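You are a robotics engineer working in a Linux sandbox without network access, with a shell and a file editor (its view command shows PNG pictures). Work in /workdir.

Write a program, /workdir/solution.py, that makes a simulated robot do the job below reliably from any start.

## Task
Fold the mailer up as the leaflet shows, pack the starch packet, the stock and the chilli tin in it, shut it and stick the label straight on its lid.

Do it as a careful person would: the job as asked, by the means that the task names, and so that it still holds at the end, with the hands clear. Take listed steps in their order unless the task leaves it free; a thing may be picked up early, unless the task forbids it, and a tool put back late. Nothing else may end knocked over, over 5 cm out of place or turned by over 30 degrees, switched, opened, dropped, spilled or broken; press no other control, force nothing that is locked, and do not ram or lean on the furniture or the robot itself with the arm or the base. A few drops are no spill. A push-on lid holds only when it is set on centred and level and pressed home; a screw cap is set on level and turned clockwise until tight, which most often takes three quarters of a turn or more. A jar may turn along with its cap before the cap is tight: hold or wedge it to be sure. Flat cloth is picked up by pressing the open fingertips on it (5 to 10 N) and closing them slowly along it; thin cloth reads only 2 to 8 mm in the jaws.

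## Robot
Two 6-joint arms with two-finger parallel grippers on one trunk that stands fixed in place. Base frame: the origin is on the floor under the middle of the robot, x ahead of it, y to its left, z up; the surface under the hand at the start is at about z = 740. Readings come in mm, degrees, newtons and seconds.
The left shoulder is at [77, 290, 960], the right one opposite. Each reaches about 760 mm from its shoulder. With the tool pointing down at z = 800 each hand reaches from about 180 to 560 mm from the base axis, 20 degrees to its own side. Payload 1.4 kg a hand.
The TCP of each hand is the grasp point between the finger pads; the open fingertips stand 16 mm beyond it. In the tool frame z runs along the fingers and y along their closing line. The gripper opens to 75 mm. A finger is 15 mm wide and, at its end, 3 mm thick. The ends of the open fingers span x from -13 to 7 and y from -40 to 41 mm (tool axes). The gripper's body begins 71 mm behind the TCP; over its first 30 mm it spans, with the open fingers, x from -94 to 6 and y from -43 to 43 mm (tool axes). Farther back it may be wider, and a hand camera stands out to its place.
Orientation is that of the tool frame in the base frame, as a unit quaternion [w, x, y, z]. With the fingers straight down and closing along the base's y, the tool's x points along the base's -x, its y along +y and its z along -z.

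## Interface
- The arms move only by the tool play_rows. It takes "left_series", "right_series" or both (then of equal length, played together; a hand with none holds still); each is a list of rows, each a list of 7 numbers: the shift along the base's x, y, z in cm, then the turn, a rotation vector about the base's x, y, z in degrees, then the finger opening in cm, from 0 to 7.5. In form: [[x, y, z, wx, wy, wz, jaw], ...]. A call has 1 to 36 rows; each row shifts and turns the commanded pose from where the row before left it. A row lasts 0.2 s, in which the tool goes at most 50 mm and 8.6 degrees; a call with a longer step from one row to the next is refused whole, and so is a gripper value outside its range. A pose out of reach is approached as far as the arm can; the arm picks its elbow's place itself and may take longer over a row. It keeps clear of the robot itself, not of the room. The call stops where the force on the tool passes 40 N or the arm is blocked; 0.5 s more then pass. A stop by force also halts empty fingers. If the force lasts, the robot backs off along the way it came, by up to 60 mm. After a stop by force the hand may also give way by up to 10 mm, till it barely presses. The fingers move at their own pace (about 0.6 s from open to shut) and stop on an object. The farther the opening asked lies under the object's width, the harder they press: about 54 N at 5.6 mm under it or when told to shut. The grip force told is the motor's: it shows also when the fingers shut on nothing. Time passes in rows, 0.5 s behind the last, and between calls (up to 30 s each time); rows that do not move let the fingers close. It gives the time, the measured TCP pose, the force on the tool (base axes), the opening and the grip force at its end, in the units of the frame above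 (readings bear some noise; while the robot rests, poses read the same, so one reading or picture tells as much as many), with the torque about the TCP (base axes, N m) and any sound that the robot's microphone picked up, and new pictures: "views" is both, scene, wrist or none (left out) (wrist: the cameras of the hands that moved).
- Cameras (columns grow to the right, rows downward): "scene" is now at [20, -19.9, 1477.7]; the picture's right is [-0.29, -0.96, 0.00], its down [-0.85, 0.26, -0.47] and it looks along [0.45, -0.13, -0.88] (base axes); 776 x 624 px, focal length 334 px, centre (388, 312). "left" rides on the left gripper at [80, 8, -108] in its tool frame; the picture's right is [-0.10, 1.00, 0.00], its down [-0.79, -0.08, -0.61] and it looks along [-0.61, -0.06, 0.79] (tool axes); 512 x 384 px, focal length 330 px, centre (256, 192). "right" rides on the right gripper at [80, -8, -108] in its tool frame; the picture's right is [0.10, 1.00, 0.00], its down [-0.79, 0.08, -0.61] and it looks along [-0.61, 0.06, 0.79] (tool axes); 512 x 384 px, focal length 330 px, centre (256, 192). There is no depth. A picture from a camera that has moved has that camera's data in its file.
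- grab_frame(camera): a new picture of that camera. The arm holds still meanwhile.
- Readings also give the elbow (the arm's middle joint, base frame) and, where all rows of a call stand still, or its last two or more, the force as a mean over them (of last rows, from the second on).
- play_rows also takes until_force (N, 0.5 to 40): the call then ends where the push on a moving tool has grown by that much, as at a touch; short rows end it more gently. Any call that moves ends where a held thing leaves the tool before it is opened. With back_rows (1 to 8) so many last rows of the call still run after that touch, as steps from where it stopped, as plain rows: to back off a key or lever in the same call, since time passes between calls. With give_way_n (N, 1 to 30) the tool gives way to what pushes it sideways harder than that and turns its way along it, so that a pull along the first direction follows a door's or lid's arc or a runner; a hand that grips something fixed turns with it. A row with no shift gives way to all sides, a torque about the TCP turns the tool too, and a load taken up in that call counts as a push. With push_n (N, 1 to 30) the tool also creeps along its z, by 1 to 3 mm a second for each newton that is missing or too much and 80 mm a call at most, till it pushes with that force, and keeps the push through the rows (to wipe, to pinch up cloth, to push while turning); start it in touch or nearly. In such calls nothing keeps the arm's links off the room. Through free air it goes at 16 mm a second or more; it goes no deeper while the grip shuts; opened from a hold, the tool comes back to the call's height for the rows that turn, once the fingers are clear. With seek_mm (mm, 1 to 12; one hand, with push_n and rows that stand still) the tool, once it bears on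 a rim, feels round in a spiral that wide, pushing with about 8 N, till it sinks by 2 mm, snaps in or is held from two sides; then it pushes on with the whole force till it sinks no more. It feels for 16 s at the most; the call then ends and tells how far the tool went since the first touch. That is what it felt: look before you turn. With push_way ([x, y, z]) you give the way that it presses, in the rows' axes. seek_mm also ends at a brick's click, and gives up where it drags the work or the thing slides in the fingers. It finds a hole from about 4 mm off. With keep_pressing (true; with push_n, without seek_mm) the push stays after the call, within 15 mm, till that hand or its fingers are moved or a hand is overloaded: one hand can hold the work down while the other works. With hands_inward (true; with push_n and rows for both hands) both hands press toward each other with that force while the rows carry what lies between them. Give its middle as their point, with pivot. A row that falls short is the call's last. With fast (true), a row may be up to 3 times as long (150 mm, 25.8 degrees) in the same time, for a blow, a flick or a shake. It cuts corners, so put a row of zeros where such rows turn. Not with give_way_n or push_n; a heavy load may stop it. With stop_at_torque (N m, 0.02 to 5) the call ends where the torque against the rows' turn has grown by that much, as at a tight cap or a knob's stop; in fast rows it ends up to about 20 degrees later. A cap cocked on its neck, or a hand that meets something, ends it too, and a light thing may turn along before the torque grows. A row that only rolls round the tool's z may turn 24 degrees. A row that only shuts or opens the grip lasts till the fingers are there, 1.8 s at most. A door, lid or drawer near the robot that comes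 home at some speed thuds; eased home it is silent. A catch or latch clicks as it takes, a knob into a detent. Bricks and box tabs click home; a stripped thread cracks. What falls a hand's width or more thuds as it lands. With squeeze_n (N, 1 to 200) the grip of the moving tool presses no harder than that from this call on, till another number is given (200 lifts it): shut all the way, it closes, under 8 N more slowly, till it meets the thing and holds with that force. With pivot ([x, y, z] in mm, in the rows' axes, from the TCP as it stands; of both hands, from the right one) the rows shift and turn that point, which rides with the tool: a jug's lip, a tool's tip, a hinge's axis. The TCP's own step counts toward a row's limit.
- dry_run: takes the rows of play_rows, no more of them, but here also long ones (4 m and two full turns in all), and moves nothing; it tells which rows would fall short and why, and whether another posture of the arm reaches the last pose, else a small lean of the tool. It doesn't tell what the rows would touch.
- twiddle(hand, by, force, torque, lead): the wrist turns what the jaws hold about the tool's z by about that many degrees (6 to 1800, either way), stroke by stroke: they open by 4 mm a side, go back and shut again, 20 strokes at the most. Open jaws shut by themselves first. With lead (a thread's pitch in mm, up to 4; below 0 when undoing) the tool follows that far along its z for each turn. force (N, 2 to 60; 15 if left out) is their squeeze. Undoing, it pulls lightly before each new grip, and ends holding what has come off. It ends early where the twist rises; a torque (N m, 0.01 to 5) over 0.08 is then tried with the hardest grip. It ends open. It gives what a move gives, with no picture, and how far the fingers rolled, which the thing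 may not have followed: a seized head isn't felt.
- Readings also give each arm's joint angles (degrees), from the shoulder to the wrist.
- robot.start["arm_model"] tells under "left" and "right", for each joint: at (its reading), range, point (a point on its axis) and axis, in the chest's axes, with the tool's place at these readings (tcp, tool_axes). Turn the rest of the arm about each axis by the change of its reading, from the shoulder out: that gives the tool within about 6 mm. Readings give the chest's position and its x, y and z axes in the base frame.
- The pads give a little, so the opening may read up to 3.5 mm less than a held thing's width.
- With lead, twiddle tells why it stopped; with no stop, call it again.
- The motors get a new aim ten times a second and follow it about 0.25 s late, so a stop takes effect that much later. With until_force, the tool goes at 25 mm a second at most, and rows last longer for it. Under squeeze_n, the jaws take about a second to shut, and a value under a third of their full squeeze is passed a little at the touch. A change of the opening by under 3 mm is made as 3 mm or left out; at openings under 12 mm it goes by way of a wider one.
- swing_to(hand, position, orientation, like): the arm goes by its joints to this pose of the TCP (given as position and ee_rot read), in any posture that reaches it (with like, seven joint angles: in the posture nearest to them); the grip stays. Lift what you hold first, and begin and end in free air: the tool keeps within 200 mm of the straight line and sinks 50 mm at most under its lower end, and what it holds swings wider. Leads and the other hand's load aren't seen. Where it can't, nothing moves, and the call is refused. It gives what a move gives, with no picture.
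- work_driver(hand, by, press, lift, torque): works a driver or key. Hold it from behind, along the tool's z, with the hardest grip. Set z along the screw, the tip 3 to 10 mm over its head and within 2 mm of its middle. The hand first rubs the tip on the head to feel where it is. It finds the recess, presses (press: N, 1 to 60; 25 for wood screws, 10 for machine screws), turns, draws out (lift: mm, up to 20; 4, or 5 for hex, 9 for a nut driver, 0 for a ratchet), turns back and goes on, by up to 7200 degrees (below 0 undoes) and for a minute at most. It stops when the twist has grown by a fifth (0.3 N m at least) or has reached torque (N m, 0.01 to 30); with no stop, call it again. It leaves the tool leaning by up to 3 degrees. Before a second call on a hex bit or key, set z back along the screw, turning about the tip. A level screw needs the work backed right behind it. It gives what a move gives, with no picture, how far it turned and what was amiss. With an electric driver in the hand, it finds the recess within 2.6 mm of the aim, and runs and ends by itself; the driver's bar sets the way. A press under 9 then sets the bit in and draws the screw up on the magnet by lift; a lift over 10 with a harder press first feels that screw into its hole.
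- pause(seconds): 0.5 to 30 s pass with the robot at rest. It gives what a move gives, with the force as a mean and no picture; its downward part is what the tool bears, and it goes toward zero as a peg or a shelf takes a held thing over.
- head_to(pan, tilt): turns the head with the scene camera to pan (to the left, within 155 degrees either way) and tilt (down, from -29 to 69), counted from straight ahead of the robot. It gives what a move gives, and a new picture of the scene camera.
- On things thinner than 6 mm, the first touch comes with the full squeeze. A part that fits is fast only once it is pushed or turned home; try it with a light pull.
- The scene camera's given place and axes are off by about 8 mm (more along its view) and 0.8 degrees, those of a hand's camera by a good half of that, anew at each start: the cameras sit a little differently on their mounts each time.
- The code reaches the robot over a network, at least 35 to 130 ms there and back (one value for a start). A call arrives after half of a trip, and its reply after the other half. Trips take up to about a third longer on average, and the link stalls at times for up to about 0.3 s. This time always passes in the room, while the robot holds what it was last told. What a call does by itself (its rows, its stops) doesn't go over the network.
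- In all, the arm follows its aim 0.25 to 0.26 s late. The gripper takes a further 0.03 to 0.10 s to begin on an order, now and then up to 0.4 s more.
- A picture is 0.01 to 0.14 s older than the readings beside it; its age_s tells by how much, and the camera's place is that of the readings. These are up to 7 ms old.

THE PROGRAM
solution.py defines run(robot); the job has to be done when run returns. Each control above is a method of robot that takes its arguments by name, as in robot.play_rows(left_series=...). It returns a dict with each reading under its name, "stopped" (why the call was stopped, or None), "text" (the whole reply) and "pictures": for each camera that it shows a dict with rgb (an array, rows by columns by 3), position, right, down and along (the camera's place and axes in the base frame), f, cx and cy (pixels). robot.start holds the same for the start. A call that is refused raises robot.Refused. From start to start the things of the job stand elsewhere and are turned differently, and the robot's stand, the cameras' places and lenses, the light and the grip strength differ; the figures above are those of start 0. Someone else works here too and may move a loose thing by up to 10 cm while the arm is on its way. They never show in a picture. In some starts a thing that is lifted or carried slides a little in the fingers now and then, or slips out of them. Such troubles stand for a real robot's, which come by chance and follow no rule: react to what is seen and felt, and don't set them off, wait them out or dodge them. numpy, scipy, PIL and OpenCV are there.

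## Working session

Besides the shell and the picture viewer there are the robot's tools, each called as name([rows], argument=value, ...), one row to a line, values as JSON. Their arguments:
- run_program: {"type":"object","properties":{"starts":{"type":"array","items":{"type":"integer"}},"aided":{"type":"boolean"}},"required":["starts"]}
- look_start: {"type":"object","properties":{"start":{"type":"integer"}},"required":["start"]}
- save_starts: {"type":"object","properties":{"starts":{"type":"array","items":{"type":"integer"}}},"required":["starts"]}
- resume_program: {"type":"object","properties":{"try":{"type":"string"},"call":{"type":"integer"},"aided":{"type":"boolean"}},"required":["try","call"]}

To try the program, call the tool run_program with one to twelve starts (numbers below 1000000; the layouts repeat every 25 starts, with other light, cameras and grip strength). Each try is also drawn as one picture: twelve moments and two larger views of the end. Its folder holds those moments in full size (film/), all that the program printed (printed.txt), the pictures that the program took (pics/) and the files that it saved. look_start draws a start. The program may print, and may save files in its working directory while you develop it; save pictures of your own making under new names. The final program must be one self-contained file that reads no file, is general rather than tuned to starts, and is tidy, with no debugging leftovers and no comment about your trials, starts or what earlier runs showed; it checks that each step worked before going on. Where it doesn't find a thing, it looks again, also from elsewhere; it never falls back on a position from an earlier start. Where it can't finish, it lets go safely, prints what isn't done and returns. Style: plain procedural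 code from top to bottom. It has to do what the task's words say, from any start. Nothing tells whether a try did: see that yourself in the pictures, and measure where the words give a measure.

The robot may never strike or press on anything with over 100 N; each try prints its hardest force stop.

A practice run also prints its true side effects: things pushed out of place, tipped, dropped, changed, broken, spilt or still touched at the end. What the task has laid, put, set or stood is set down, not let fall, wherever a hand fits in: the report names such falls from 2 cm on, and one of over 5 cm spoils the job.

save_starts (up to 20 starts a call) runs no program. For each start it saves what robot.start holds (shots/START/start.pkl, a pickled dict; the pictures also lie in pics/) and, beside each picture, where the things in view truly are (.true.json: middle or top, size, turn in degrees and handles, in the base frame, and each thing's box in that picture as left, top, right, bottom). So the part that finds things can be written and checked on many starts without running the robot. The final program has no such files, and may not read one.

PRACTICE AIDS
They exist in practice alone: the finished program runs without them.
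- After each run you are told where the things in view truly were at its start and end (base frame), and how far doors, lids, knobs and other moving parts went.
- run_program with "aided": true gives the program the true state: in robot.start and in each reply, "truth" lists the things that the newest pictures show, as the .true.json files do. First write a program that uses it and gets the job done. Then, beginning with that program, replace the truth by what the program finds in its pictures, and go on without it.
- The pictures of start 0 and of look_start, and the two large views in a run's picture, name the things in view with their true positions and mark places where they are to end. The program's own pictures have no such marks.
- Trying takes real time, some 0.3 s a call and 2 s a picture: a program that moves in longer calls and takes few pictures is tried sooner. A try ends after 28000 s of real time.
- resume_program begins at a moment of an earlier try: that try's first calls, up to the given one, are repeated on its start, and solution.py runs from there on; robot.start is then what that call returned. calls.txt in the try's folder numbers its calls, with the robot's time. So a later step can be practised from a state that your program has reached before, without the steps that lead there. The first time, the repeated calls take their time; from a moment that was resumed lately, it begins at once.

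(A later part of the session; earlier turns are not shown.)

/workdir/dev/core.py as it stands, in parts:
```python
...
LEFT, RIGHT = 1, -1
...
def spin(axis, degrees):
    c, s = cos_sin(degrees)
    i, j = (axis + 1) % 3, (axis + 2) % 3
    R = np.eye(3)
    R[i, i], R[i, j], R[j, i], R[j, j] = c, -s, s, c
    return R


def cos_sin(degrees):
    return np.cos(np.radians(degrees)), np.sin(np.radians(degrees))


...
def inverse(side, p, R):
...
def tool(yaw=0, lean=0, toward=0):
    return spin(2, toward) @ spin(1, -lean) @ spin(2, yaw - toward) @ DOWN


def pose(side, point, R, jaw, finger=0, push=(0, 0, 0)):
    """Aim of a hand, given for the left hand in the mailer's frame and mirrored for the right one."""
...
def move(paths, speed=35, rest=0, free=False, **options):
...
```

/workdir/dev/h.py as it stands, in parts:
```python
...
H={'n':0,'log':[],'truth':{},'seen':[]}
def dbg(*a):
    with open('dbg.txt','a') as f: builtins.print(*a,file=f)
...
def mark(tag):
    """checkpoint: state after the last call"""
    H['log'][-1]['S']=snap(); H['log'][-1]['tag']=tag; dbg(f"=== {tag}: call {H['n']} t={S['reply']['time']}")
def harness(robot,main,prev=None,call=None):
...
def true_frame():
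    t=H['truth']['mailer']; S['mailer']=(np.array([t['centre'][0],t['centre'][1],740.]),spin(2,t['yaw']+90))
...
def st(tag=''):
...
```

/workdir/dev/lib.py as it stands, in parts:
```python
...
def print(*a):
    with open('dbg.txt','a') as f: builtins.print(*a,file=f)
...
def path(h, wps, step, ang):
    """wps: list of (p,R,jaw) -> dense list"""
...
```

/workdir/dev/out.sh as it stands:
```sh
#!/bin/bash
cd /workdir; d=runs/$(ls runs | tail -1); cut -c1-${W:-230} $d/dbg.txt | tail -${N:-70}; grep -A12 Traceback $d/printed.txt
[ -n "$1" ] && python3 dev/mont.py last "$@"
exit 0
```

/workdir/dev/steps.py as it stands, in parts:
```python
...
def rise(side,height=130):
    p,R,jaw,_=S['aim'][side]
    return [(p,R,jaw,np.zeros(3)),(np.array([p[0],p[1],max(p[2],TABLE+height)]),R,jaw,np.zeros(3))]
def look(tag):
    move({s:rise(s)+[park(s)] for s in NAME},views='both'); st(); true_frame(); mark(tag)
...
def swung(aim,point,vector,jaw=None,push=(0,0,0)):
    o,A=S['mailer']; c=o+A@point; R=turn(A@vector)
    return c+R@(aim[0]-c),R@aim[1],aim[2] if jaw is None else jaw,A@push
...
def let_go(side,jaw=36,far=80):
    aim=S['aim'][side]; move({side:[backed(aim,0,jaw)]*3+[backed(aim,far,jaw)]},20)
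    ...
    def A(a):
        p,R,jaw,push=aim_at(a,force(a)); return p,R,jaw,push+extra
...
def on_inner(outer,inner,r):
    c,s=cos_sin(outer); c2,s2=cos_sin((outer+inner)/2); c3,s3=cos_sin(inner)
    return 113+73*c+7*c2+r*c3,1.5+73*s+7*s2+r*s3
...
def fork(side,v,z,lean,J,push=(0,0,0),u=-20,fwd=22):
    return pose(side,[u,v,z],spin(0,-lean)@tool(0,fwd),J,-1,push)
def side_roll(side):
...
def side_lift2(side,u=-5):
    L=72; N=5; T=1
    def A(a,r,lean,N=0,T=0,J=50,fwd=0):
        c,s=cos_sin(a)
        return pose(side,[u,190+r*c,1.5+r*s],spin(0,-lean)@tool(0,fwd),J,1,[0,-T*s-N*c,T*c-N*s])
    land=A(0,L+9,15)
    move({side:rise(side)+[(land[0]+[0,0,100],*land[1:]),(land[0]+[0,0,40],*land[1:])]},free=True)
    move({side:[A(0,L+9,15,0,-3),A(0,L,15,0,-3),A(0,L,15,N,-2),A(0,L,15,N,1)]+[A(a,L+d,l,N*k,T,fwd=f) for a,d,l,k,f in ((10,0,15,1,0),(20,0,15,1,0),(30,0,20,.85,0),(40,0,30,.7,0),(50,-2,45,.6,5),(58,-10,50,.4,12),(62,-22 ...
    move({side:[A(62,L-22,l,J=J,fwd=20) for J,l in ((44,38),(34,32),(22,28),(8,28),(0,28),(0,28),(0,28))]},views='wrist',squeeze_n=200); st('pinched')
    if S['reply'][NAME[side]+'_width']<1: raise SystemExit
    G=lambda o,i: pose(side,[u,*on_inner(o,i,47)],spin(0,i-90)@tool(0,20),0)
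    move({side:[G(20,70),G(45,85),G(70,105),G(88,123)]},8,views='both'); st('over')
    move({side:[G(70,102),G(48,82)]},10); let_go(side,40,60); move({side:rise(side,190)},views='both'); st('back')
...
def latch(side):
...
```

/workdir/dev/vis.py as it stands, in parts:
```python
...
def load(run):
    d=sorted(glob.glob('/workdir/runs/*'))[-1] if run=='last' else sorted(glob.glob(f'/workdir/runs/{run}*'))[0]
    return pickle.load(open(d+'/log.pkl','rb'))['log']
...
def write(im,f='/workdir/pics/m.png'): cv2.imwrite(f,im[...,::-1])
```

View /workdir/pics/m.png

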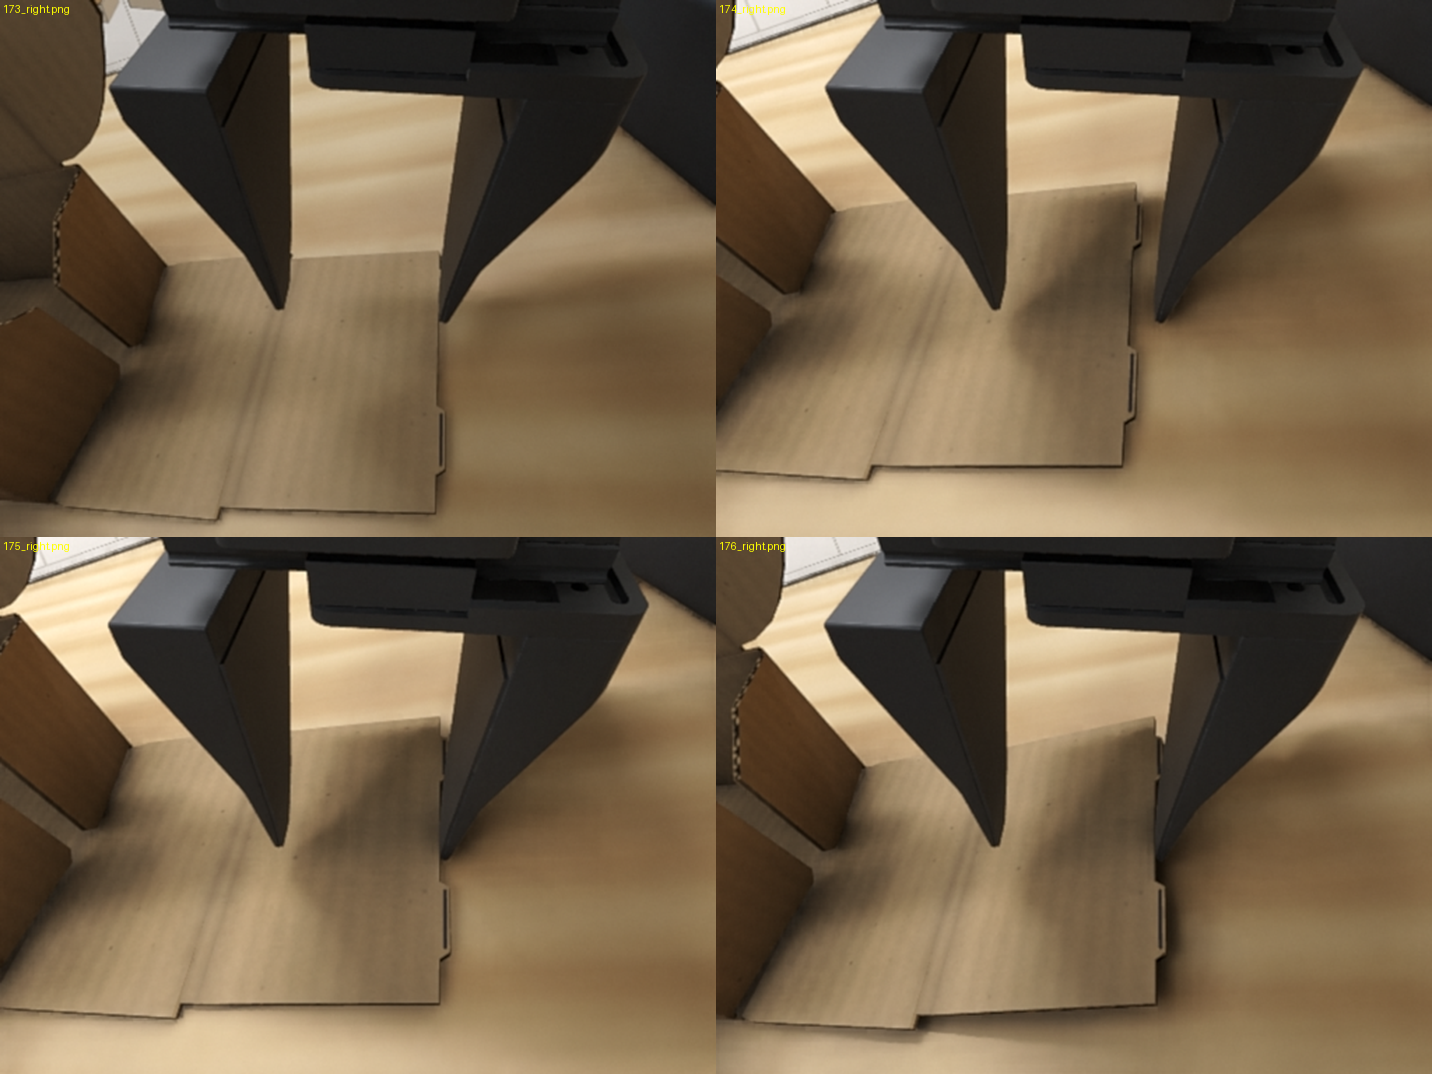

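```bash
cd /workdir; python3 - <<'EOF'
import re
s=open('dev/steps.py').read()
s=s.replace("""    move({side:[A(0,L+9,15,0,-3),A(0,L,15,0,-3),A(0,L,15,N,-2),A(0,L,15,N,1)]+[A(a,L+d,l,N*k,T,fwd=f)""","""    move({side:[A(0,L+11,15,0,-3)]},6,rest=1)
    move({side:[A(0,L,15,0,-3),A(0,L,15,N,-2)]*1+[A(0,L,15,N,-2)]*2+[A(0,L,15,N,1)]+[A(a,L+d,l,N*k,T,fwd=f)""")
open('dev/steps.py','w').write(s)
EOF
cat > solution.py <<'EOF'
import sys; sys.path.insert(0,'/workdir/dev')
from steps import *
def run(robot): harness(robot,main,'038',123)
def main():
    true_frame()
    side_lift2(RIGHT); mark('right lifted'); true_frame()
    side_roll(RIGHT); mark('rolled'); true_frame()
    latch(RIGHT); mark('latched')
    let_go(LEFT,40,70); look('end')
EOF
```

```text
(no output)
```

resume_program(try="038_start2", call=123, aided=true)

```text
start 2: the program ran to its end; ended at 342 s after 5 calls; force stops 0; side effects: kit box left side is still touched; kit box left inner is still touched; picture: runs/040_start2/film.png
truly, at the start (base frame, mm): mailer middle [405.0, -50.0, 741.0], turned -97.0 degrees; starch packet middle [488.0, 336.0, 754.0], turned -97.0 degrees; mailer inside top [409.0, -51.0, 743.0], turned -97.0 degrees; stock middle [575.0, 320.0, 754.0], turned -97.0 degrees; chilli tin middle [398.0, 352.0, 754.0], turned -100.0 degrees; label middle [483.0, -454.0, 815.0], turned -75.0 degrees; mailer front wall middle [308.0, -38.0, 741.0], turned to 0.0 degrees (shut 90.0, open 0.0); mailer right front ear middle [292.0, -174.0, 741.0], turned to -0.0 degrees (shut 90.0, open 0.0); mailer left inner wall middle [434.0, 177.0, 741.0], turned to 0.0 degrees (shut 90.0, open 0.0); mailer left front ear middle [327.0, 99.0, 741.0], turned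 to -0.0 degrees (shut 90.0, open 0.0); mailer left wall top middle [429.0, 138.0, 741.0], turned to 0.0 degrees (shut 90.0, open 0.0); mailer left outer wall middle [424.0, 99.0, 741.0], turned to 0.0 degrees (shut 90.0, open 0.0); mailer right outer wall middle [386.0, -199.0, 741.0], turned to 0.0 degrees (shut 90.0, open 0.0); white goods tray middle [485.0, 337.0, 747.0], turned -100.0 degrees; mailer right wall top middle [381.0, -239.0, 741.0], turned to 0.0 degrees (shut 90.0, open 0.0); mailer back wall middle [502.0, -63.0, 741.0], turned to -0.0 degrees (shut 90.0, open 0.0)
truly, at the end (base frame, mm): mailer middle [420.0, -9.0, 741.0], turned -92.0 degrees; starch packet middle [488.0, 336.0, 754.0], turned -97.0 degrees; mailer inside top [424.0, -9.0, 743.0], turned -92.0 degrees; stock middle [575.0, 320.0, 754.0], turned -97.0 degrees; chilli tin middle [398.0, 352.0, 754.0], turned -100.0 degrees; label middle [483.0, -454.0, 815.0], turned -75.0 degrees; mailer left inner wall middle [424.0, 97.0, 778.0], turned to 89.2 degrees (shut 90.0, open 0.0); mailer left outer wall middle [424.0, 104.0, 778.0], turned to 90.3 degrees (shut 90.0, open 0.0); mailer left wall top middle [424.0, 100.0, 814.0], turned to 91.2 degrees (shut 90.0, open 0.0); mailer left front ear middle [389.0, 102.0, 778.0], turned to 90.0 degrees (shut 90.0, open 0.0); mailer right inner wall middle [412.0, -237.0, 751.0], turned to 8.6 degrees (shut 90.0, open 0.0); mailer right wall top middle [413.0, -199.0, 742.0], turned to 5.1 degrees (shut 90.0, open 0.0); mailer right outer wall middle [414.0, -159.0, 741.0], turned to 0.0 degrees (shut 90.0, open 0.0); mailer left lid wing middle [487.0, 118.0, 875.0], turned to 0.1 degrees (shut 90.0, open 0.0); mailer right front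 ear middle [381.0, -122.0, 778.0], turned to 81.1 degrees (shut 90.0, open 0.0); mailer front wall middle [357.0, -7.0, 778.0], turned to 88.2 degrees (shut 90.0, open 0.0)
truly, parts that move: mailer front wall turns from 90 (shut) to 0 (open) degrees: 0 at the start, 0 to 88.2 on the way, 88.2 at the end; mailer right front ear turns from 90 (shut) to 0 (open) degrees: -0 at the start, -0 to 81.1 on the way, 81.1 at the end; mailer left inner wall turns from 90 (shut) to 0 (open) degrees: 0 at the start, 0 to 90.1 on the way, 89.2 at the end; mailer left front ear turns from 90 (shut) to 0 (open) degrees: -0 at the start, -0 to 90 on the way, 90 at the end; mailer left wall top turns from 90 (shut) to 0 (open) degrees: 0 at the start, 0 to 91.2 on the way, 91.2 at the end; mailer left outer wall turns from 90 (shut) to 0 (open) degrees: 0 at the start, 0 to 90.3 on the way, 90.3 at the end; mailer right outer wall turns from 90 (shut) to 0 (open) degrees: 0 at the start, 0 to 0.1 on the way, 0 at the end; mailer right wall top turns from 90 (shut) to 0 (open) degrees: 0 at the start, -0.4 to 20.5 on the way, 5.1 at the end
```

```bash
cd /workdir; dev/out.sh right -c 5 -s 0.6
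```

```text
#127 lifted L[ -8 112 36]e[ 2 4 -4]F[-1 3 16]w9 R[ 6 -216 69]e[ 11 -20 5]F[ -1 -10 6]w50 M[420 -9 741]-92,0 BW=90? FW=88 LBE=90 LFE=90 LIW=89 LOW=90 LWT=91 L=-1? RBE=80? RFE=81? RIW=27 RLW=-1? RWT=17
#128 pinched L[ -8 112 36]e[ 1 5 -4]F[-1 3 14]w9 R[ -1 -215 49]e[ 4 -2 3]F[0 0 1]w0 M[420 -9 741]-92,0 BW=90? FW=88 LBE=90? LFE=90 LIW=89 LOW=90 LWT=91 L=-1? RBE=80? RFE=81 RIW=9 RLW=-1? RWT=5
/workdir/runs/040_start2 2
```

View /workdir/pics/m.png

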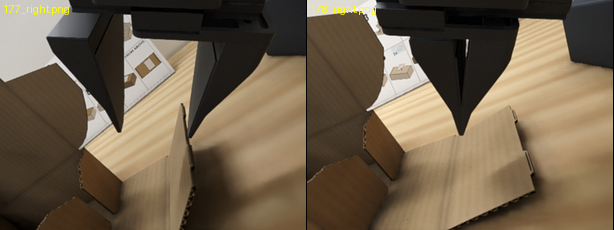

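```bash
cd /workdir
cat >> dev/steps.py <<'EOF'
def side_roll2(side,press=12):
    held=S['aim'][-side]
    Hd=lambda t: swung(held,[0,-side*113,0],[side*t,0,0],None,[0,0,-press])
    def G(t,o,i,lean,J,T,r=52,gap=2):
        c,s=cos_sin(i); v,z=on_inner(o,i,r)
        p=spin(0,t)@[0,v+gap*s+113,z-gap*c]; c,s=cos_sin(i+t)
        return fork(side,p[1]-113,p[2],lean,J,[0,-T*s,T*c])
    move({-side:[Hd(t) for t in (0,10,20,30)]},8,views='both'); st('tilted')
    move({side:[fork(side,290,210,40,64),fork(side,285,150,60,64)]},free=True,views='both'); st('beside')
    move({side:[G(30,0,0,60,64,0,gap=30)]},15,views='both'); st('under')
    def both(steps,speed):
        for a,b in zip(steps,steps[1:]):
            mid=[np.array(a)+(np.array(b)-np.array(a))*k/6 for k in range(1,7)]
            move({side:[G(*m) for m in mid],-side:[Hd(m[0]) for m in mid]},speed,views='wrist'); st(str(b))
    both([(30,0,0,60,64,0,52,30),(30,8,14,60,64,.5,52,2),(15,30,48,58,64,1,52,2),(0,55,78,55,64,1,52,2)],20)
    move({side:[G(0,72,95,55,64,1.5),G(0,88,112,55,64,2)]},8,views='both'); st('upright')
    move({side:[G(0,90,135,52,64,3),G(0,90,155,38,62,3),G(0,90,180,14,60,3)]},6,views='both'); st('over')
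    move({side:[G(0,90,200,0,56,3),G(0,90,220,0,48,3),G(0,90,240,0,35,3)]},3,views='both'); st('down')
    move({side:[G(0,90,255,0,23,3),G(0,90,265,0,12,2),fork(side,105,24,0,0,[0,0,-3])]},2,rest=3,views='both'); st('shut')
EOF
cat > solution.py <<'EOF'
import sys; sys.path.insert(0,'/workdir/dev')
from steps import *
def run(robot): harness(robot,main,'038',123)
def main():
    true_frame()
    side_roll2(RIGHT); mark('rolled'); true_frame()
    latch(RIGHT); mark('latched')
    let_go(LEFT,40,70); look('end')
EOF
```

```text
(no output)
```

resume_program(try="038_start2", call=123, aided=true)

```text
start 2: the program ran to its end; ended at 378 s after 23 calls; force stops 0; side effects: none; picture: runs/041_start2/film.png
truly, at the start (base frame, mm): mailer middle [405.0, -50.0, 741.0], turned -97.0 degrees; starch packet middle [488.0, 336.0, 754.0], turned -97.0 degrees; mailer inside top [409.0, -51.0, 743.0], turned -97.0 degrees; stock middle [575.0, 320.0, 754.0], turned -97.0 degrees; chilli tin middle [398.0, 352.0, 754.0], turned -100.0 degrees; label middle [483.0, -454.0, 815.0], turned -75.0 degrees; mailer front wall middle [308.0, -38.0, 741.0], turned to 0.0 degrees (shut 90.0, open 0.0); mailer right front ear middle [292.0, -174.0, 741.0], turned to -0.0 degrees (shut 90.0, open 0.0); mailer left inner wall middle [434.0, 177.0, 741.0], turned to 0.0 degrees (shut 90.0, open 0.0); mailer left front ear middle [327.0, 99.0, 741.0], turned to -0.0 degrees (shut 90.0, open 0.0); mailer left wall top middle [429.0, 138.0, 741.0], turned to 0.0 degrees (shut 90.0, open 0.0); mailer left outer wall middle [424.0, 99.0, 741.0], turned to 0.0 degrees (shut 90.0, open 0.0); mailer right outer wall middle [386.0, -199.0, 741.0], turned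 to 0.0 degrees (shut 90.0, open 0.0); white goods tray middle [485.0, 337.0, 747.0], turned -100.0 degrees; mailer right wall top middle [381.0, -239.0, 741.0], turned to 0.0 degrees (shut 90.0, open 0.0); mailer back wall middle [502.0, -63.0, 741.0], turned to -0.0 degrees (shut 90.0, open 0.0)
truly, at the end (base frame, mm): mailer middle [414.0, -12.0, 741.0], turned -94.0 degrees; starch packet middle [488.0, 336.0, 754.0], turned -97.0 degrees; mailer inside top [418.0, -12.0, 743.0], turned -94.0 degrees; stock middle [575.0, 320.0, 754.0], turned -97.0 degrees; chilli tin middle [398.0, 352.0, 754.0], turned -100.0 degrees; label middle [483.0, -454.0, 815.0], turned -75.0 degrees; mailer left lid wing middle [487.0, 113.0, 875.0], turned to 0.1 degrees (shut 90.0, open 0.0); mailer right lid wing middle [471.0, -145.0, 874.0], turned to -1.0 degrees (shut 90.0, open 0.0); mailer left wall top middle [421.0, 98.0, 815.0], turned to 88.8 degrees (shut 90.0, open 0.0); mailer right wall top middle [407.0, -122.0, 814.0], turned to 92.8 degrees (shut 90.0, open 0.0); mailer left front ear middle [386.0, 100.0, 777.0], turned to 89.5 degrees (shut 90.0, open 0.0); mailer left outer wall middle [421.0, 102.0, 778.0], turned to 89.6 degrees (shut 90.0, open 0.0); mailer right front ear middle [373.0, -119.0, 777.0], turned to 89.5 degrees (shut 90.0, open 0.0); mailer right outer wall middle [407.0, -125.0, 778.0], turned to 89.6 degrees (shut 90.0, open 0.0); mailer left inner wall middle [421.0, 95.0, 779.0], turned to 90.6 degrees (shut 90.0, open 0.0); mailer right inner wall middle [407.0, -118.0, 778.0], turned to 86.6 degrees (shut 90.0, open 0.0)
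truly, parts that move: mailer front wall turns from 90 (shut) to 0 (open) degrees: 0 at the start, 0 to 88.9 on the way, 88.9 at the end; mailer right front ear turns from 90 (shut) to 0 (open) degrees: -0 at the start, -0 to 90 on the way, 89.5 at the end; mailer left inner wall turns from 90 (shut) to 0 (open) degrees: 0 at the start, 0 to 90.6 on the way, 90.6 at the end; mailer left front ear turns from 90 (shut) to 0 (open) degrees: -0 at the start, -0 to 90 on the way, 89.5 at the end; mailer left wall top turns from 90 (shut) to 0 (open) degrees: 0 at the start, 0 to 91.2 on the way, 88.8 at the end; mailer left outer wall turns from 90 (shut) to 0 (open) degrees: 0 at the start, 0 to 90.3 on the way, 89.6 at the end; mailer right outer wall turns from 90 (shut) to 0 (open) degrees: 0 at the start, 0 to 90.3 on the way, 89.6 at the end; mailer right wall top turns from 90 (shut) to 0 (open) degrees: 0 at the start, -0.4 to 98.3 on the way, 92.8 at the end
```

```bash
cd /workdir; dev/out.sh right -c 5 -s 0.6
```

```text
#124 tilted L[ -9 128 35]e[ 1 0 -3]F[ 0 -1 12]w9 R[ -34 -210 189]e[ 2 1 -1]F[-2 0 -1]w50 M[416 -1 797]-94,29 BW=90 FW=88 LBE=90? LFE=90 LIW=90 LOW=90 LWT=90 L=-1? RBE=80? RFE=81? RLW=-1?
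#125 beside L[ -9 128 35]e[ 0 0 -3]F[-1 0 12]w9 R[ -22 -297 121]e[-2 4 -1]F[0 2 2]w64 M[416 -1 797]-94,30 BW=90 FW=88 LBE=90? LFE=90 LIW=90 LOW=90 LWT=90 L=-1 RBE=80? RFE=81? RLW=-1?
#126 under L[ -9 128 35]e[ 0 0 -3]F[-1 0 12]w9 R[ -17 -227 128]e[3 1 2]F[ 1 -2 -2]w64 M[416 -1 797]-94,30 BW=90 FW=88 LBE=90? LFE=90 LIW=90 LOW=90 LWT=90 L=-1? RBE=80? RFE=81? RLW=-1?
#127 (30, 8, 14, 60, 64, 0.5, 52, 2) L[ -9 128 35]e[ 0 0 -3]F[ 0 0 12]w9 R[ -19 -201 171]e[ 1 -1 1]F[ 1 -2 -1]w64 M[416 -1 798]-94,30 BW=90 FW=88 LBE=90? LFE=90 LIW=90 LOW=90 LWT=91 L=-1? RBE=80? RFE=81? RIW=2 RLW=-1? ROW=8 RWT=3
#128 (15, 30, 48, 58, 64, 1, 52, 2) L[-10 117 37]e[ 0 -1 -3]F[-4 2 11]w9 R[ -19 -204 136]e[ 1 -1 0]F[ 0 -2 1]w64 M[415 -12 772]-94,16 BW=88 FW=88 LBE=90? LFE=90 LIW=90 LOW=90 LWT=91 L=-1? RBE=80? RFE=81 RIW=8 RLW=-1? ROW=29 RWT=9
#129 (0, 55, 78, 55, 64, 1, 52, 2) L[ -9 107 37]e[ 1 -1 -3]F[-2 2 13]w9 R[ -20 -188 92]e[0 1 0]F[ 1 -2 2]w64 M[414 -16 742]-94,0 BW=88? FW=88? LBE=90 LFE=90 LIW=90 LOW=90 LWT=91 L=-1? RBE=80? RFE=86 RIW=7 RLW=-1 ROW=59 RWT=8
#130 upright L[ -9 107 37]e[ 1 -1 -3]F[-2 1 12]w9 R[ -19 -116 106]e[ 1 -1 2]F[ 0 -2 2]w64 M[414 -16 741]-94,0 BW=88? FW=88? LBE=90 LFE=90 LIW=90 LOW=90 LWT=91 L=-1? RBE=80? RFE=90 RIW=8 RLW=-1 ROW=90 RWT=9
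#131 over L[ -9 107 37]e[ 1 -1 -3]F[-1 2 13]w9 R[-21 -87 71]e[-1 -2 -3]F[-2 0 2]w61 M[414 -16 741]-94,0 BW=88? FW=88 LBE=90 LFE=90 LIW=90 LOW=90 LWT=91 L=-1? RBE=80? RFE=90 RIW=12 RLW=-1 ROW=90 RWT=78
#132 down L[ -9 107 37]e[ 1 -1 -3]F[-2 0 13]w9 R[ -20 -104 30]e[ 0 -8 -2]F[1 2 3]w35 M[414 -16 741]-94,0 BW=88? FW=88 LBE=90? LFE=90 LIW=90 LOW=90 LWT=91 L=-1? RBE=80? RFE=90 RIW=60 RLW=-1 ROW=89 RWT=98
#133 shut L[ -8 107 37]e[ 1 -1 -3]F[-2 0 12]w9 R[ -19 -107 28]e[ 1 -2 4]F[-2 -2 7]w9 M[415 -16 741]-94,0 BW=88? FW=88 LBE=90? LFE=90 LIW=90 LOW=90 LWT=91 L=-1? RBE=80? RFE=90 RIW=109 RLW=-1 ROW=90 RWT=72
=== rolled: call 133 t=352.9
#134 loose L[-10 106 37]e[ 1 -1 -3]F[-1 0 12]w9 R[ 25 -109 31]e[3 0 3]F[-1 0 2]w18 M[415 -16 741]-94,0 BW=88 FW=88? LBE=90? LFE=90 LIW=90 LOW=90 LWT=91 L=-1? RBE=80? RFE=90 RIW=101 RLW=-1 ROW=90 RWT=78
   #135 >> heard click, click
#135 12N L[ -9 106 37]e[ 1 -1 -3]F[ 0 1 12]w9 R[ 23 -111 14]e[ 1 -1 2]F[ 0 1 18]w15 M[415 -16 741]-94,0 BW=88 FW=88? LBE=90? LFE=90 LIW=90 LOW=90 LWT=91 L=-1? RBE=80? RFE=90 RIW=88 RLW=-1 ROW=90 RWT=92
#136 squeezed L[ -9 106 37]e[ 1 -1 -3]F[-1 1 13]w9 R[ 22 -110 14]e[0 0 2]F[-1 -1 18]w9 M[415 -16 741]-94,0 BW=88 FW=88? LBE=90? LFE=90 LIW=90 LOW=90 LWT=91 L=-1? RBE=80? RFE=90 RIW=88 RLW=-1 ROW=90 RWT=92
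#137 open L[ -9 106 37]e[ 1 -1 -3]F[-2 0 12]w9 R[ 22 -109 14]e[0 1 2]F[-1 0 18]w13 M[415 -16 741]-94,0 BW=88 FW=88? LBE=90? LFE=90 LIW=90 LOW=90 LWT=91 L=-1? RBE=80? RFE=90 RIW=87 RLW=-1 ROW=90 RWT=92
#138 squeezed L[ -9 106 37]e[ 1 -1 -3]F[-2 0 13]w9 R[ 22 -109 14]e[0 0 2]F[-1 0 18]w9 M[415 -16 741]-94,0 BW=88 FW=88? LBE=90? LFE=90 LIW=90 LOW=90 LWT=91 L=-1? RBE=80? RFE=90 RIW=88 RLW=-1 ROW=90 RWT=93
#139 open L[ -9 106 37]e[ 1 -1 -3]F[-2 2 13]w9 R[ 22 -109 13]e[0 1 1]F[-2 0 16]w13 M[415 -16 741]-94,0 BW=88 FW=88? LBE=90? LFE=90 LIW=90 LOW=90 LWT=91 L=-1? RBE=80? RFE=90 RIW=87 RLW=-1 ROW=90 RWT=92
#140 squeezed L[ -9 106 37]e[ 2 -1 -3]F[-2 1 13]w9 R[ 22 -110 13]e[0 0 1]F[-4 -2 18]w9 M[415 -16 741]-94,0 BW=88 FW=88? LBE=90? LFE=90 LIW=90 LOW=90 LWT=91 L=-1? RBE=80? RFE=90 RIW=87 RLW=-1 ROW=90 RWT=93
#141 open L[ -9 106 37]e[ 2 -1 -3]F[-3 2 13]w9 R[ 23 -109 13]e[1 1 1]F[-2 1 16]w13 M[415 -16 741]-94,0 BW=88 FW=88? LBE=90? LFE=90 LIW=90 LOW=90 LWT=91 L=-1? RBE=80? RFE=90 RIW=86 RLW=-1 ROW=90 RWT=93
#144 off L[ -9 106 37]e[ 1 -1 -3]F[-1 1 13]w9 R[ -15 -110 157]e[6 0 1]F[ 2 1 -1]w40 M[415 -16 741]-94,0 BW=89 FW=89 LBE=90? LFE=90 LIW=90 LOW=90 LWT=91 L=-1? RBE=80? RFE=90? RIW=86 RLW=-1 ROW=90 RWT=93
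=== latched: call 144 t=372.4
#146  L[-38 214 190]e[2 4 0]F[-4 0 -1]w50 R[ -36 -211 191]e[ 4 -1 1]F[-3 0 -1]w50 M[414 -12 741]-94,0 BW=89? FW=89? LBE=90? LFE=90 LIW=91 LOW=90 LWT=89 RBE=80? RFE=90 RIW=87 RLW=-1 ROW=90 RWT=93
=== end: call 146 t=377.7
/workdir/runs/041_start2 19
```

View /workdir/pics/m.png

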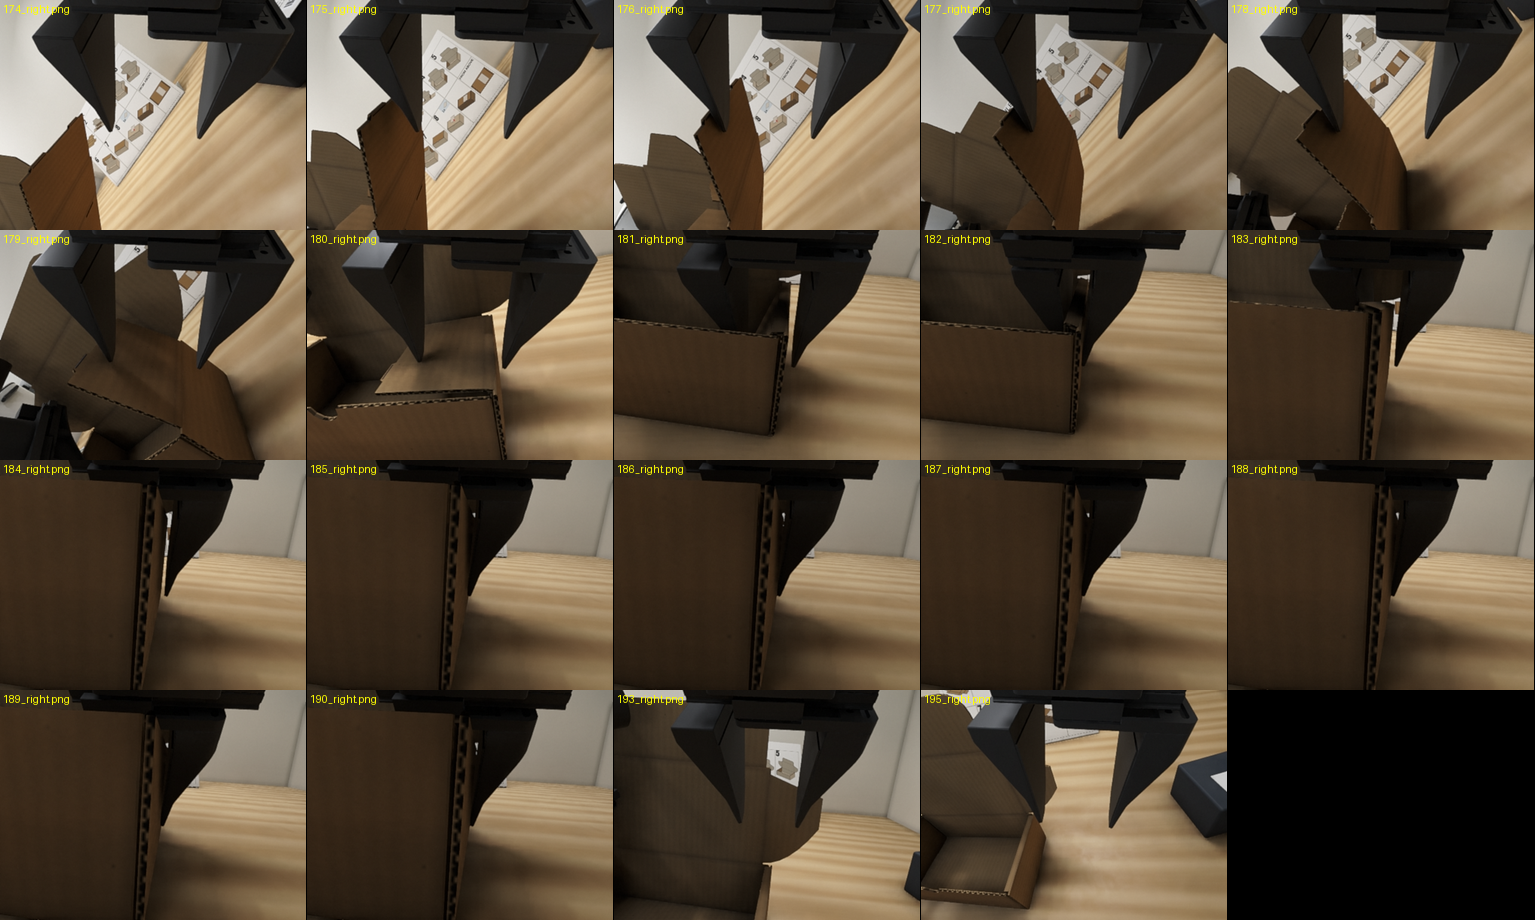

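```bash
cd /workdir
python3 - <<'EOF'
import json,glob
for s in range(25):
    T={}
    for f in glob.glob(f'shots/{s}/pics/*.true.json'):
        d=json.load(open(f))
        for t in (d if isinstance(d,list) else d.get('things',d)):
            T[t['name']]=t
    if s==0: 
        for n,t in T.items(): print(t)
    print(s,*[f"{n[:6]}{[round(x) for x in T[n]['centre'][:2]]}{T[n]['yaw']:.0f}" if n in T else n[:6]+'?' for n in ('mailer','chilli tin','starch packet','stock','label')])
EOF
```

```text
{'name': 'mailer', 'centre': [338.0, -129.0, 741.0], 'size': [226.0, 123.0, 3.0], 'yaw': -72.0, 'tilt': 0, 'foot_top_z': [740.0, 743.0], 'box': [0, 0, 159, 155]}
{'name': 'starch packet', 'centre': [336.0, 230.0, 754.0], 'size': [100.0, 52.0, 20.0], 'yaw': -79.0, 'tilt': 0, 'foot_top_z': [744.0, 764.0], 'box': [310, 30, 414, 106]}
{'name': 'mailer inside', 'top': [342.0, -128.0, 743.0], 'size': [182.0, 96.0], 'yaw': -72.0}
{'name': 'stock', 'centre': [425.0, 241.0, 754.0], 'size': [85.0, 50.0, 20.0], 'yaw': -79.0, 'tilt': 0, 'foot_top_z': [744.0, 764.0], 'box': [324, 114, 400, 170]}
{'name': 'chilli tin', 'centre': [246.0, 218.0, 754.0], 'size': [54.0, 54.0, 20.0], 'yaw': -82.0, 'tilt': 0, 'foot_top_z': [744.0, 764.0], 'box': [344, 0, 371, 4]}
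{'name': 'label', 'centre': [290.0, -497.0, 815.0], 'size': [66.0, 95.0, 0.0], 'yaw': -88.0, 'tilt': 0, 'foot_top_z': [814.0, 816.0]}
{'name': 'mailer front wall', 'centre': [245.0, -159.0, 741.0], 'moves': 'turns', 'axis': [-0.31, 0.95, 0.0], 'pivot': [279.0, -148.0, 741.0], 'now': 0.0, 'shut_open': [90.0, 0.0], 'box': [0, 0, 65, 34]}
{'name': 'mailer left inner wall', 'centre': [268.0, 89.0, 741.0], 'handles': [[259.0, 116.0, 741.0]], 'moves': 'turns', 'axis': [0.95, 0.31, 0.0], 'pivot': [279.0, 54.0, 741.0], 'now': 0.0, 'shut_open': [90.0, 0.0], 'box': [185, 0, 276, 72]}
{'name': 'mailer left wall top', 'centre': [280.0, 51.0, 741.0], 'moves': 'turns', 'axis': [0.95, 0.31, 0.0], 'pivot': [281.0, 48.0, 741.0], 'now': 0.0, 'shut_open': [90.0, 0.0], 'box': [178, 0, 217, 74]}
{'name': 'white goods tray', 'centre': [333.0, 229.0, 747.0], 'size': [170.0, 290.0, 14.0], 'yaw': -82.0, 'tilt': 0, 'foot_top_z': [740.0, 754.0], 'box': [270, 0, 453, 184]}
{'name': 'mailer right front ear', 'centre': [288.0, -290.0, 741.0], 'handles': [[298.0, -310.0, 741.0]], 'moves': 'turns', 'axis': [-0.95, -0.31, 0.0], 'pivot': [278.0, -264.0, 741.0], 'now': -0.0, 'shut_open': [90.0, 0.0]}
{'name': 'mailer left outer wall', 'centre': [292.0, 13.0, 741.0], 'moves': 'turns', 'axis': [0.95, 0.31, 0.0], 'pivot': [303.0, -22.0, 741.0], 'now': 0.0, 'shut_open': [90.0, 0.0], 'box': [101, 0, 214, 98]}
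{'name': 'mailer left back ear', 'centre': [388.0, 31.0, 741.0], 'handles': [[377.0, 51.0, 741.0]], 'moves': 'turns', 'axis': [0.95, 0.31, 0.0], 'pivot': [398.0, 5.0, 741.0], 'now': 0.0, 'shut_open': [90.0, 0.0], 'box': [157, 86, 219, 148]}
{'name': 'mailer right outer wall', 'centre': [384.0, -272.0, 741.0], 'moves': 'turns', 'axis': [-0.95, -0.31, 0.0], 'pivot': [373.0, -237.0, 741.0], 'now': 0.0, 'shut_open': [90.0, 0.0], 'box': [0, 138, 16, 162]}
{'name': 'mailer left front ear', 'centre': [204.0, -28.0, 741.0], 'handles': [[201.0, -6.0, 741.0]], 'moves': 'turns', 'axis': [0.95, 0.31, 0.0], 'pivot': [210.0, -55.0, 741.0], 'now': -0.0, 'shut_open': [90.0, 0.0]}
{'name': 'mailer right wall top', 'centre': [396.0, -310.0, 741.0], 'moves': 'turns', 'axis': [-0.95, -0.31, 0.0], 'pivot': [395.0, -307.0, 741.0], 'now': 0.0, 'shut_open': [90.0, 0.0]}
0 mailer[338, -129]-72 chilli[246, 218]-82 starch[336, 230]-79 stock[425, 241]-79 label[290, -497]-88
1 mailer[367, 38]-87 chilli[327, 436]-80 starch[416, 452]-77 stock[504, 468]-77 label[372, -374]-75
2 mailer[405, -50]-97 chilli[398, 352]-100 starch[488, 336]-97 stock[575, 320]-97 label[483, -454]-75
3 mailer[410, 31]-71 chilli[359, 489]-95 starch[449, 480]-92 stock[538, 472]-92 label[405, -308]-86
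4 mailer[412, -96]-84 chilli[356, 313]-108 starch[442, 284]-105 stock[526, 256]-105 label[427, -525]-74
5 mailer[452, -178]-30 chilli[307, 206]-72 starch[394, 234]-69 stock[478, 262]-69 label[375, -459]-108
6 mailer[399, 45]-108 chilli[389, 438]-101 starch[478, 420]-98 stock[566, 402]-98 label[415, -334]-83
7 mailer[407, 20]-102 chilli[316, 370]-83 starch[406, 382]-80 stock[495, 393]-80 label[415, -372]-76
8 mailer[310, 1]-111 chilli[267, 441]-94 starch[358, 434]-91 stock[446, 428]-91 label[303, -432]-66
9 mailer[354, 17]-91 chilli[325, 456]-111 starch[410, 423]-108 stock[493, 391]-108 label[417, -340]-78
10 mailer[437, -51]-74 chilli[399, 369]-101 starch[488, 351]-98 stock[575, 333]-98 label[410, -459]-72
11 mailer[298, -101]-92 chilli[275, 320]-92 starch[366, 317]-89 stock[455, 314]-89 label[364, -520]-89
12 mailer[379, 75]-123 chilli[284, 452]-72 starch[370, 480]-69 stock[455, 507]-69 label[334, -302]-87
13 mailer[450, 161]-61 chilli[416, 511]-94 starch[507, 504]-91 stock[596, 498]-91 label[488, -295]-103
14 mailer[416, 91]-74 chilli[358, 498]-98 starch[448, 485]-95 stock[537, 473]-95 label[460, -298]-54
15 mailer[419, 127]-137 chilli[356, 382]-71 starch[442, 412]-68 stock[527, 440]-68 label[435, -371]-95
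16 mailer[349, -95]-67 chilli[353, 337]-95 starch[443, 329]-92 stock[532, 322]-92 label[351, -449]-116
17 mailer[344, 32]-62 chilli[312, 417]-95 starch[403, 409]-92 stock[491, 401]-92 label[376, -357]-73
18 mailer[418, 9]-58 chilli[356, 354]-85 starch[446, 361]-82 stock[535, 369]-82 label[349, -400]-88
19 mailer[397, 27]-59 chilli[357, 463]-78 starch[446, 482]-75 stock[533, 501]-75 label[409, -362]-101
20 mailer[296, 20]-92 chilli[292, 386]-103 starch[381, 365]-100 stock[467, 344]-100 label[332, -421]-76
21 mailer[322, 75]-80 chilli[299, 488]-97 starch[390, 477]-94 stock[478, 465]-94 label[344, -311]-73
22 mailer[441, -88]-122 chilli[334, 316]-85 starch[425, 324]-82 stock[514, 332]-82 label[342, -419]-86
23 mailer[347, 99]-96 chilli[332, 460]-93 starch[423, 454]-90 stock[512, 449]-90 label[359, -351]-77
24 mailer[374, -1]-65 chilli[353, 397]-94 starch[444, 391]-91 stock[532, 385]-91 label[352, -352]-60
```

```bash
cd /workdir; cat > dev/truths.py <<'EOF'
import json,glob
def truth(s):
    T={}
    for f in glob.glob(f'/workdir/shots/{s}/pics/*.true.json'):
        d=json.load(open(f))
        for t in (d if isinstance(d,list) else d.get('things',d)): T[t['name']]=t
    return T
EOF
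python3 - <<'EOF'
import sys; sys.path.insert(0,'dev')
from h import *
from truths import truth
def ok(tip,R,up=0):
    q=inverse(LEFT,tip+[0,0,up]-R@[2,0,16],R); return q[2]>24 and q[3]<84 and abs(q[5])<112
for s in range(25):
    T=truth(s); out=[]
    for n in ('chilli tin','starch packet','stock'):
        t=T[n]; tip=np.array([*t['centre'][:2],747.]); r=[]
        for lean in (22,32):
          for sg in (-90,90):
            yaw=t['yaw']+90+sg
            for phi in range(0,40,2):
                R=spin(2,t['yaw']+90)@spin(1,-phi)@spin(2,sg)@tool(0,lean)
                if ok(tip,R) and ok(tip,R,30): break
            r.append(phi)
        out.append(f"{n[:6]}{r}")
    print(s,*out)
EOF
```

```text
0 chilli[0, 38, 0, 38] starch[0, 38, 0, 38] stock[0, 38, 0, 38]
1 chilli[38, 0, 38, 0] starch[0, 0, 0, 0] stock[0, 0, 0, 0]
2 chilli[38, 0, 38, 0] starch[0, 0, 38, 0] stock[0, 0, 4, 0]
3 chilli[38, 0, 38, 0] starch[38, 0, 38, 0] stock[38, 0, 38, 0]
4 chilli[38, 0, 38, 0] starch[0, 0, 38, 0] stock[0, 0, 0, 0]
5 chilli[0, 38, 0, 38] starch[0, 38, 0, 38] stock[0, 38, 0, 38]
6 chilli[38, 0, 38, 0] starch[38, 0, 38, 0] stock[38, 0, 38, 0]
7 chilli[0, 0, 38, 0] starch[0, 0, 0, 0] stock[0, 0, 0, 0]
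8 chilli[38, 0, 38, 0] starch[38, 0, 38, 0] stock[38, 0, 38, 0]
9 chilli[38, 0, 38, 0] starch[38, 0, 38, 0] stock[38, 0, 38, 0]
10 chilli[38, 0, 38, 0] starch[0, 0, 38, 0] stock[2, 0, 6, 0]
11 chilli[0, 0, 38, 0] starch[0, 0, 0, 0] stock[0, 0, 0, 0]
12 chilli[38, 0, 38, 0] starch[0, 0, 0, 0] stock[0, 0, 0, 0]
13 chilli[38, 0, 38, 0] starch[38, 0, 38, 0] stock[38, 6, 38, 4]
14 chilli[38, 0, 38, 0] starch[38, 0, 38, 0] stock[38, 0, 38, 0]
15 chilli[0, 0, 0, 0] starch[0, 0, 0, 0] stock[0, 0, 0, 0]
16 chilli[0, 0, 38, 0] starch[0, 0, 0, 0] stock[0, 0, 0, 0]
17 chilli[38, 0, 38, 0] starch[38, 0, 38, 0] stock[0, 0, 38, 0]
18 chilli[0, 0, 0, 0] starch[0, 0, 0, 0] stock[0, 0, 0, 0]
19 chilli[38, 0, 38, 0] starch[0, 0, 0, 0] stock[0, 0, 4, 0]
20 chilli[38, 0, 38, 0] starch[38, 0, 38, 0] stock[0, 0, 38, 0]
21 chilli[38, 0, 38, 0] starch[38, 0, 38, 0] stock[38, 0, 38, 0]
22 chilli[0, 0, 0, 0] starch[0, 0, 0, 0] stock[0, 0, 0, 0]
23 chilli[38, 0, 38, 0] starch[38, 0, 38, 0] stock[38, 0, 38, 0]
24 chilli[38, 0, 38, 0] starch[0, 0, 38, 0] stock[0, 0, 0, 0]
```

```bash
cd /workdir; cat >> dev/steps.py <<'EOF'
def world(tip,R,jaw,push=(0,0,0)): return np.array(tip,float)-R@[2,0,16],R,jaw,np.array(push,float)
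def room(side,aim):
    q=inverse(side,*aim[:2]); return min(q[2]-20,86-q[3],116-abs(q[5]))
def pack(name,v,width):
    t=H['truth'][name]; tip=np.array([*t['centre'][:2],747.])
    Rs=[spin(2,t['yaw']+90+sg)@tool(0,26) for sg in ((-90,90) if name!='chilli tin' else (-90,-60,-30,0,30,60,90))]
    R=max(Rs,key=lambda R:room(LEFT,world(tip,R,0)))
    W=lambda z,J:world(tip+[0,0,z],R,J)
    move({LEFT:rise(LEFT,150)+[W(140,72),W(70,72)]},free=True,views='wrist'); st('above')
    move({LEFT:[W(0,72)]},14,rest=1,views='wrist')
    move({LEFT:[W(0,0)]*5},squeeze_n=25,views='wrist'); st('gripped')
    P=lambda z,J=0,f=0: pose(LEFT,[-3,v,z],tool(0,26),J,0,[0,0,-f])
    move({LEFT:[W(30,0),W(120,0),P(125),P(100)]},25,free=True,views='wrist'); st('over box')
    move({LEFT:[P(20)]},14); move({LEFT:[P(6),P(6,0,2)]},4,rest=1,views='wrist'); st('down')
    move({LEFT:[P(6,width+8)]*3+[P(120,width+8)]},14,views='both'); st('out'); dbg(H['truth'][name])
def spread():
    P=lambda z,J: pose(LEFT,[-3,0,z],tool(0,26),J)
    move({LEFT:[P(120,6),P(90,6)]},free=True); move({LEFT:[P(9,6)]},14,rest=1,views='wrist')
    move({LEFT:[P(9,J) for J in (20,30,40,50,60,70,70)]},views='wrist'); st('spread')
    move({LEFT:[P(9,60),P(120,60)]},14,views='both'); st('out')
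EOF
cat > solution.py <<'EOF'
import sys; sys.path.insert(0,'/workdir/dev')
from steps import *
def run(robot): harness(robot,main,'041',146)
def main():
    true_frame()
    pack('starch packet',43,52); pack('stock',-43,50); spread(); pack('chilli tin',0,54)
    look('packed')
    for n in ('starch packet','stock','chilli tin'):
        o,A=S['mailer']; t=H['truth'][n]; dbg(n,A.T@(t['centre']-o),t['yaw'],t['tilt'])
EOF
```

```text
(no output)
```

resume_program(try="041_start2", call=146, aided=true)

```text
start 2: the program ran to its end; ended at 454 s after 26 calls; force stops 0; side effects: none; picture: runs/042_start2/film.png
truly, at the start (base frame, mm): mailer middle [405.0, -50.0, 741.0], turned -97.0 degrees; starch packet middle [488.0, 336.0, 754.0], turned -97.0 degrees; mailer inside top [409.0, -51.0, 743.0], turned -97.0 degrees; stock middle [575.0, 320.0, 754.0], turned -97.0 degrees; chilli tin middle [398.0, 352.0, 754.0], turned -100.0 degrees; label middle [483.0, -454.0, 815.0], turned -75.0 degrees; mailer front wall middle [308.0, -38.0, 741.0], turned to 0.0 degrees (shut 90.0, open 0.0); mailer right front ear middle [292.0, -174.0, 741.0], turned to -0.0 degrees (shut 90.0, open 0.0); mailer left inner wall middle [434.0, 177.0, 741.0], turned to 0.0 degrees (shut 90.0, open 0.0); mailer left front ear middle [327.0, 99.0, 741.0], turned to -0.0 degrees (shut 90.0, open 0.0); mailer left wall top middle [429.0, 138.0, 741.0], turned to 0.0 degrees (shut 90.0, open 0.0); mailer left outer wall middle [424.0, 99.0, 741.0], turned to 0.0 degrees (shut 90.0, open 0.0); mailer right outer wall middle [386.0, -199.0, 741.0], turned to 0.0 degrees (shut 90.0, open 0.0); white goods tray middle [485.0, 337.0, 747.0], turned -100.0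 degrees; mailer right wall top middle [381.0, -239.0, 741.0], turned to 0.0 degrees (shut 90.0, open 0.0); mailer back wall middle [502.0, -63.0, 741.0], turned to -0.0 degrees (shut 90.0, open 0.0)
truly, at the end (base frame, mm): mailer middle [555.0, -185.0, 741.0], turned 4.0 degrees; starch packet middle [477.0, -193.0, 753.0], turned -86.0 degrees; mailer inside top [555.0, -181.0, 743.0], turned 4.0 degrees; stock middle [421.0, -92.0, 750.0], turned 176.0 degrees; chilli tin middle [408.0, -5.0, 750.0], turned -124.0 degrees; label middle [483.0, -454.0, 815.0], turned -75.0 degrees; mailer left lid wing middle [423.0, -154.0, 872.0], turned to 1.8 degrees (shut 90.0, open 0.0); mailer left wall top middle [445.0, -194.0, 814.0], turned to 91.0 degrees (shut 90.0, open 0.0); mailer left outer wall middle [442.0, -194.0, 778.0], turned to 89.6 degrees (shut 90.0, open 0.0); mailer tuck flap middle [554.0, -171.0, 960.0], turned to 0.1 degrees (shut 90.0, open 0.0); mailer lid middle [552.0, -143.0, 872.0], turned to 16.7 degrees (shut 90.0, open 0.0); mailer front wall middle [560.0, -247.0, 778.0], turned to 89.4 degrees (shut 90.0, open 0.0); white goods tray middle [484.0, 338.0, 747.0], turned -101.0 degrees; mailer back wall middle [550.0, -124.0, 778.0], turned to 90.8 degrees (shut 90.0, open 0.0); label feeder middle [517.0, -445.0, 777.0], turned -75.0 degrees; mailer right wall top middle [665.0, -177.0, 814.0], turned to 92.2 degrees (shut 90.0, open 0.0)
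truly, parts that move: mailer front wall turns from 90 (shut) to 0 (open) degrees: 0 at the start, 0 to 89.4 on the way, 89.4 at the end; mailer right front ear turns from 90 (shut) to 0 (open) degrees: -0 at the start, -0 to 90 on the way, 89.5 at the end; mailer left inner wall turns from 90 (shut) to 0 (open) degrees: 0 at the start, 0 to 90.7 on the way, 88.4 at the end; mailer left front ear turns from 90 (shut) to 0 (open) degrees: -0 at the start, -0 to 89.5 on the way, 89.5 at the end; mailer left wall top turns from 90 (shut) to 0 (open) degrees: 0 at the start, 0 to 91.8 on the way, 91 at the end; mailer left outer wall turns from 90 (shut) to 0 (open) degrees: 0 at the start, 0 to 90.3 on the way, 89.6 at the end; mailer right outer wall turns from 90 (shut) to 0 (open) degrees: 0 at the start, 0 to 90.3 on the way, 89.6 at the end; mailer right wall top turns from 90 (shut) to 0 (open) degrees: 0 at the start, -0.4 to 98.3 on the way, 92.2 at the end
```

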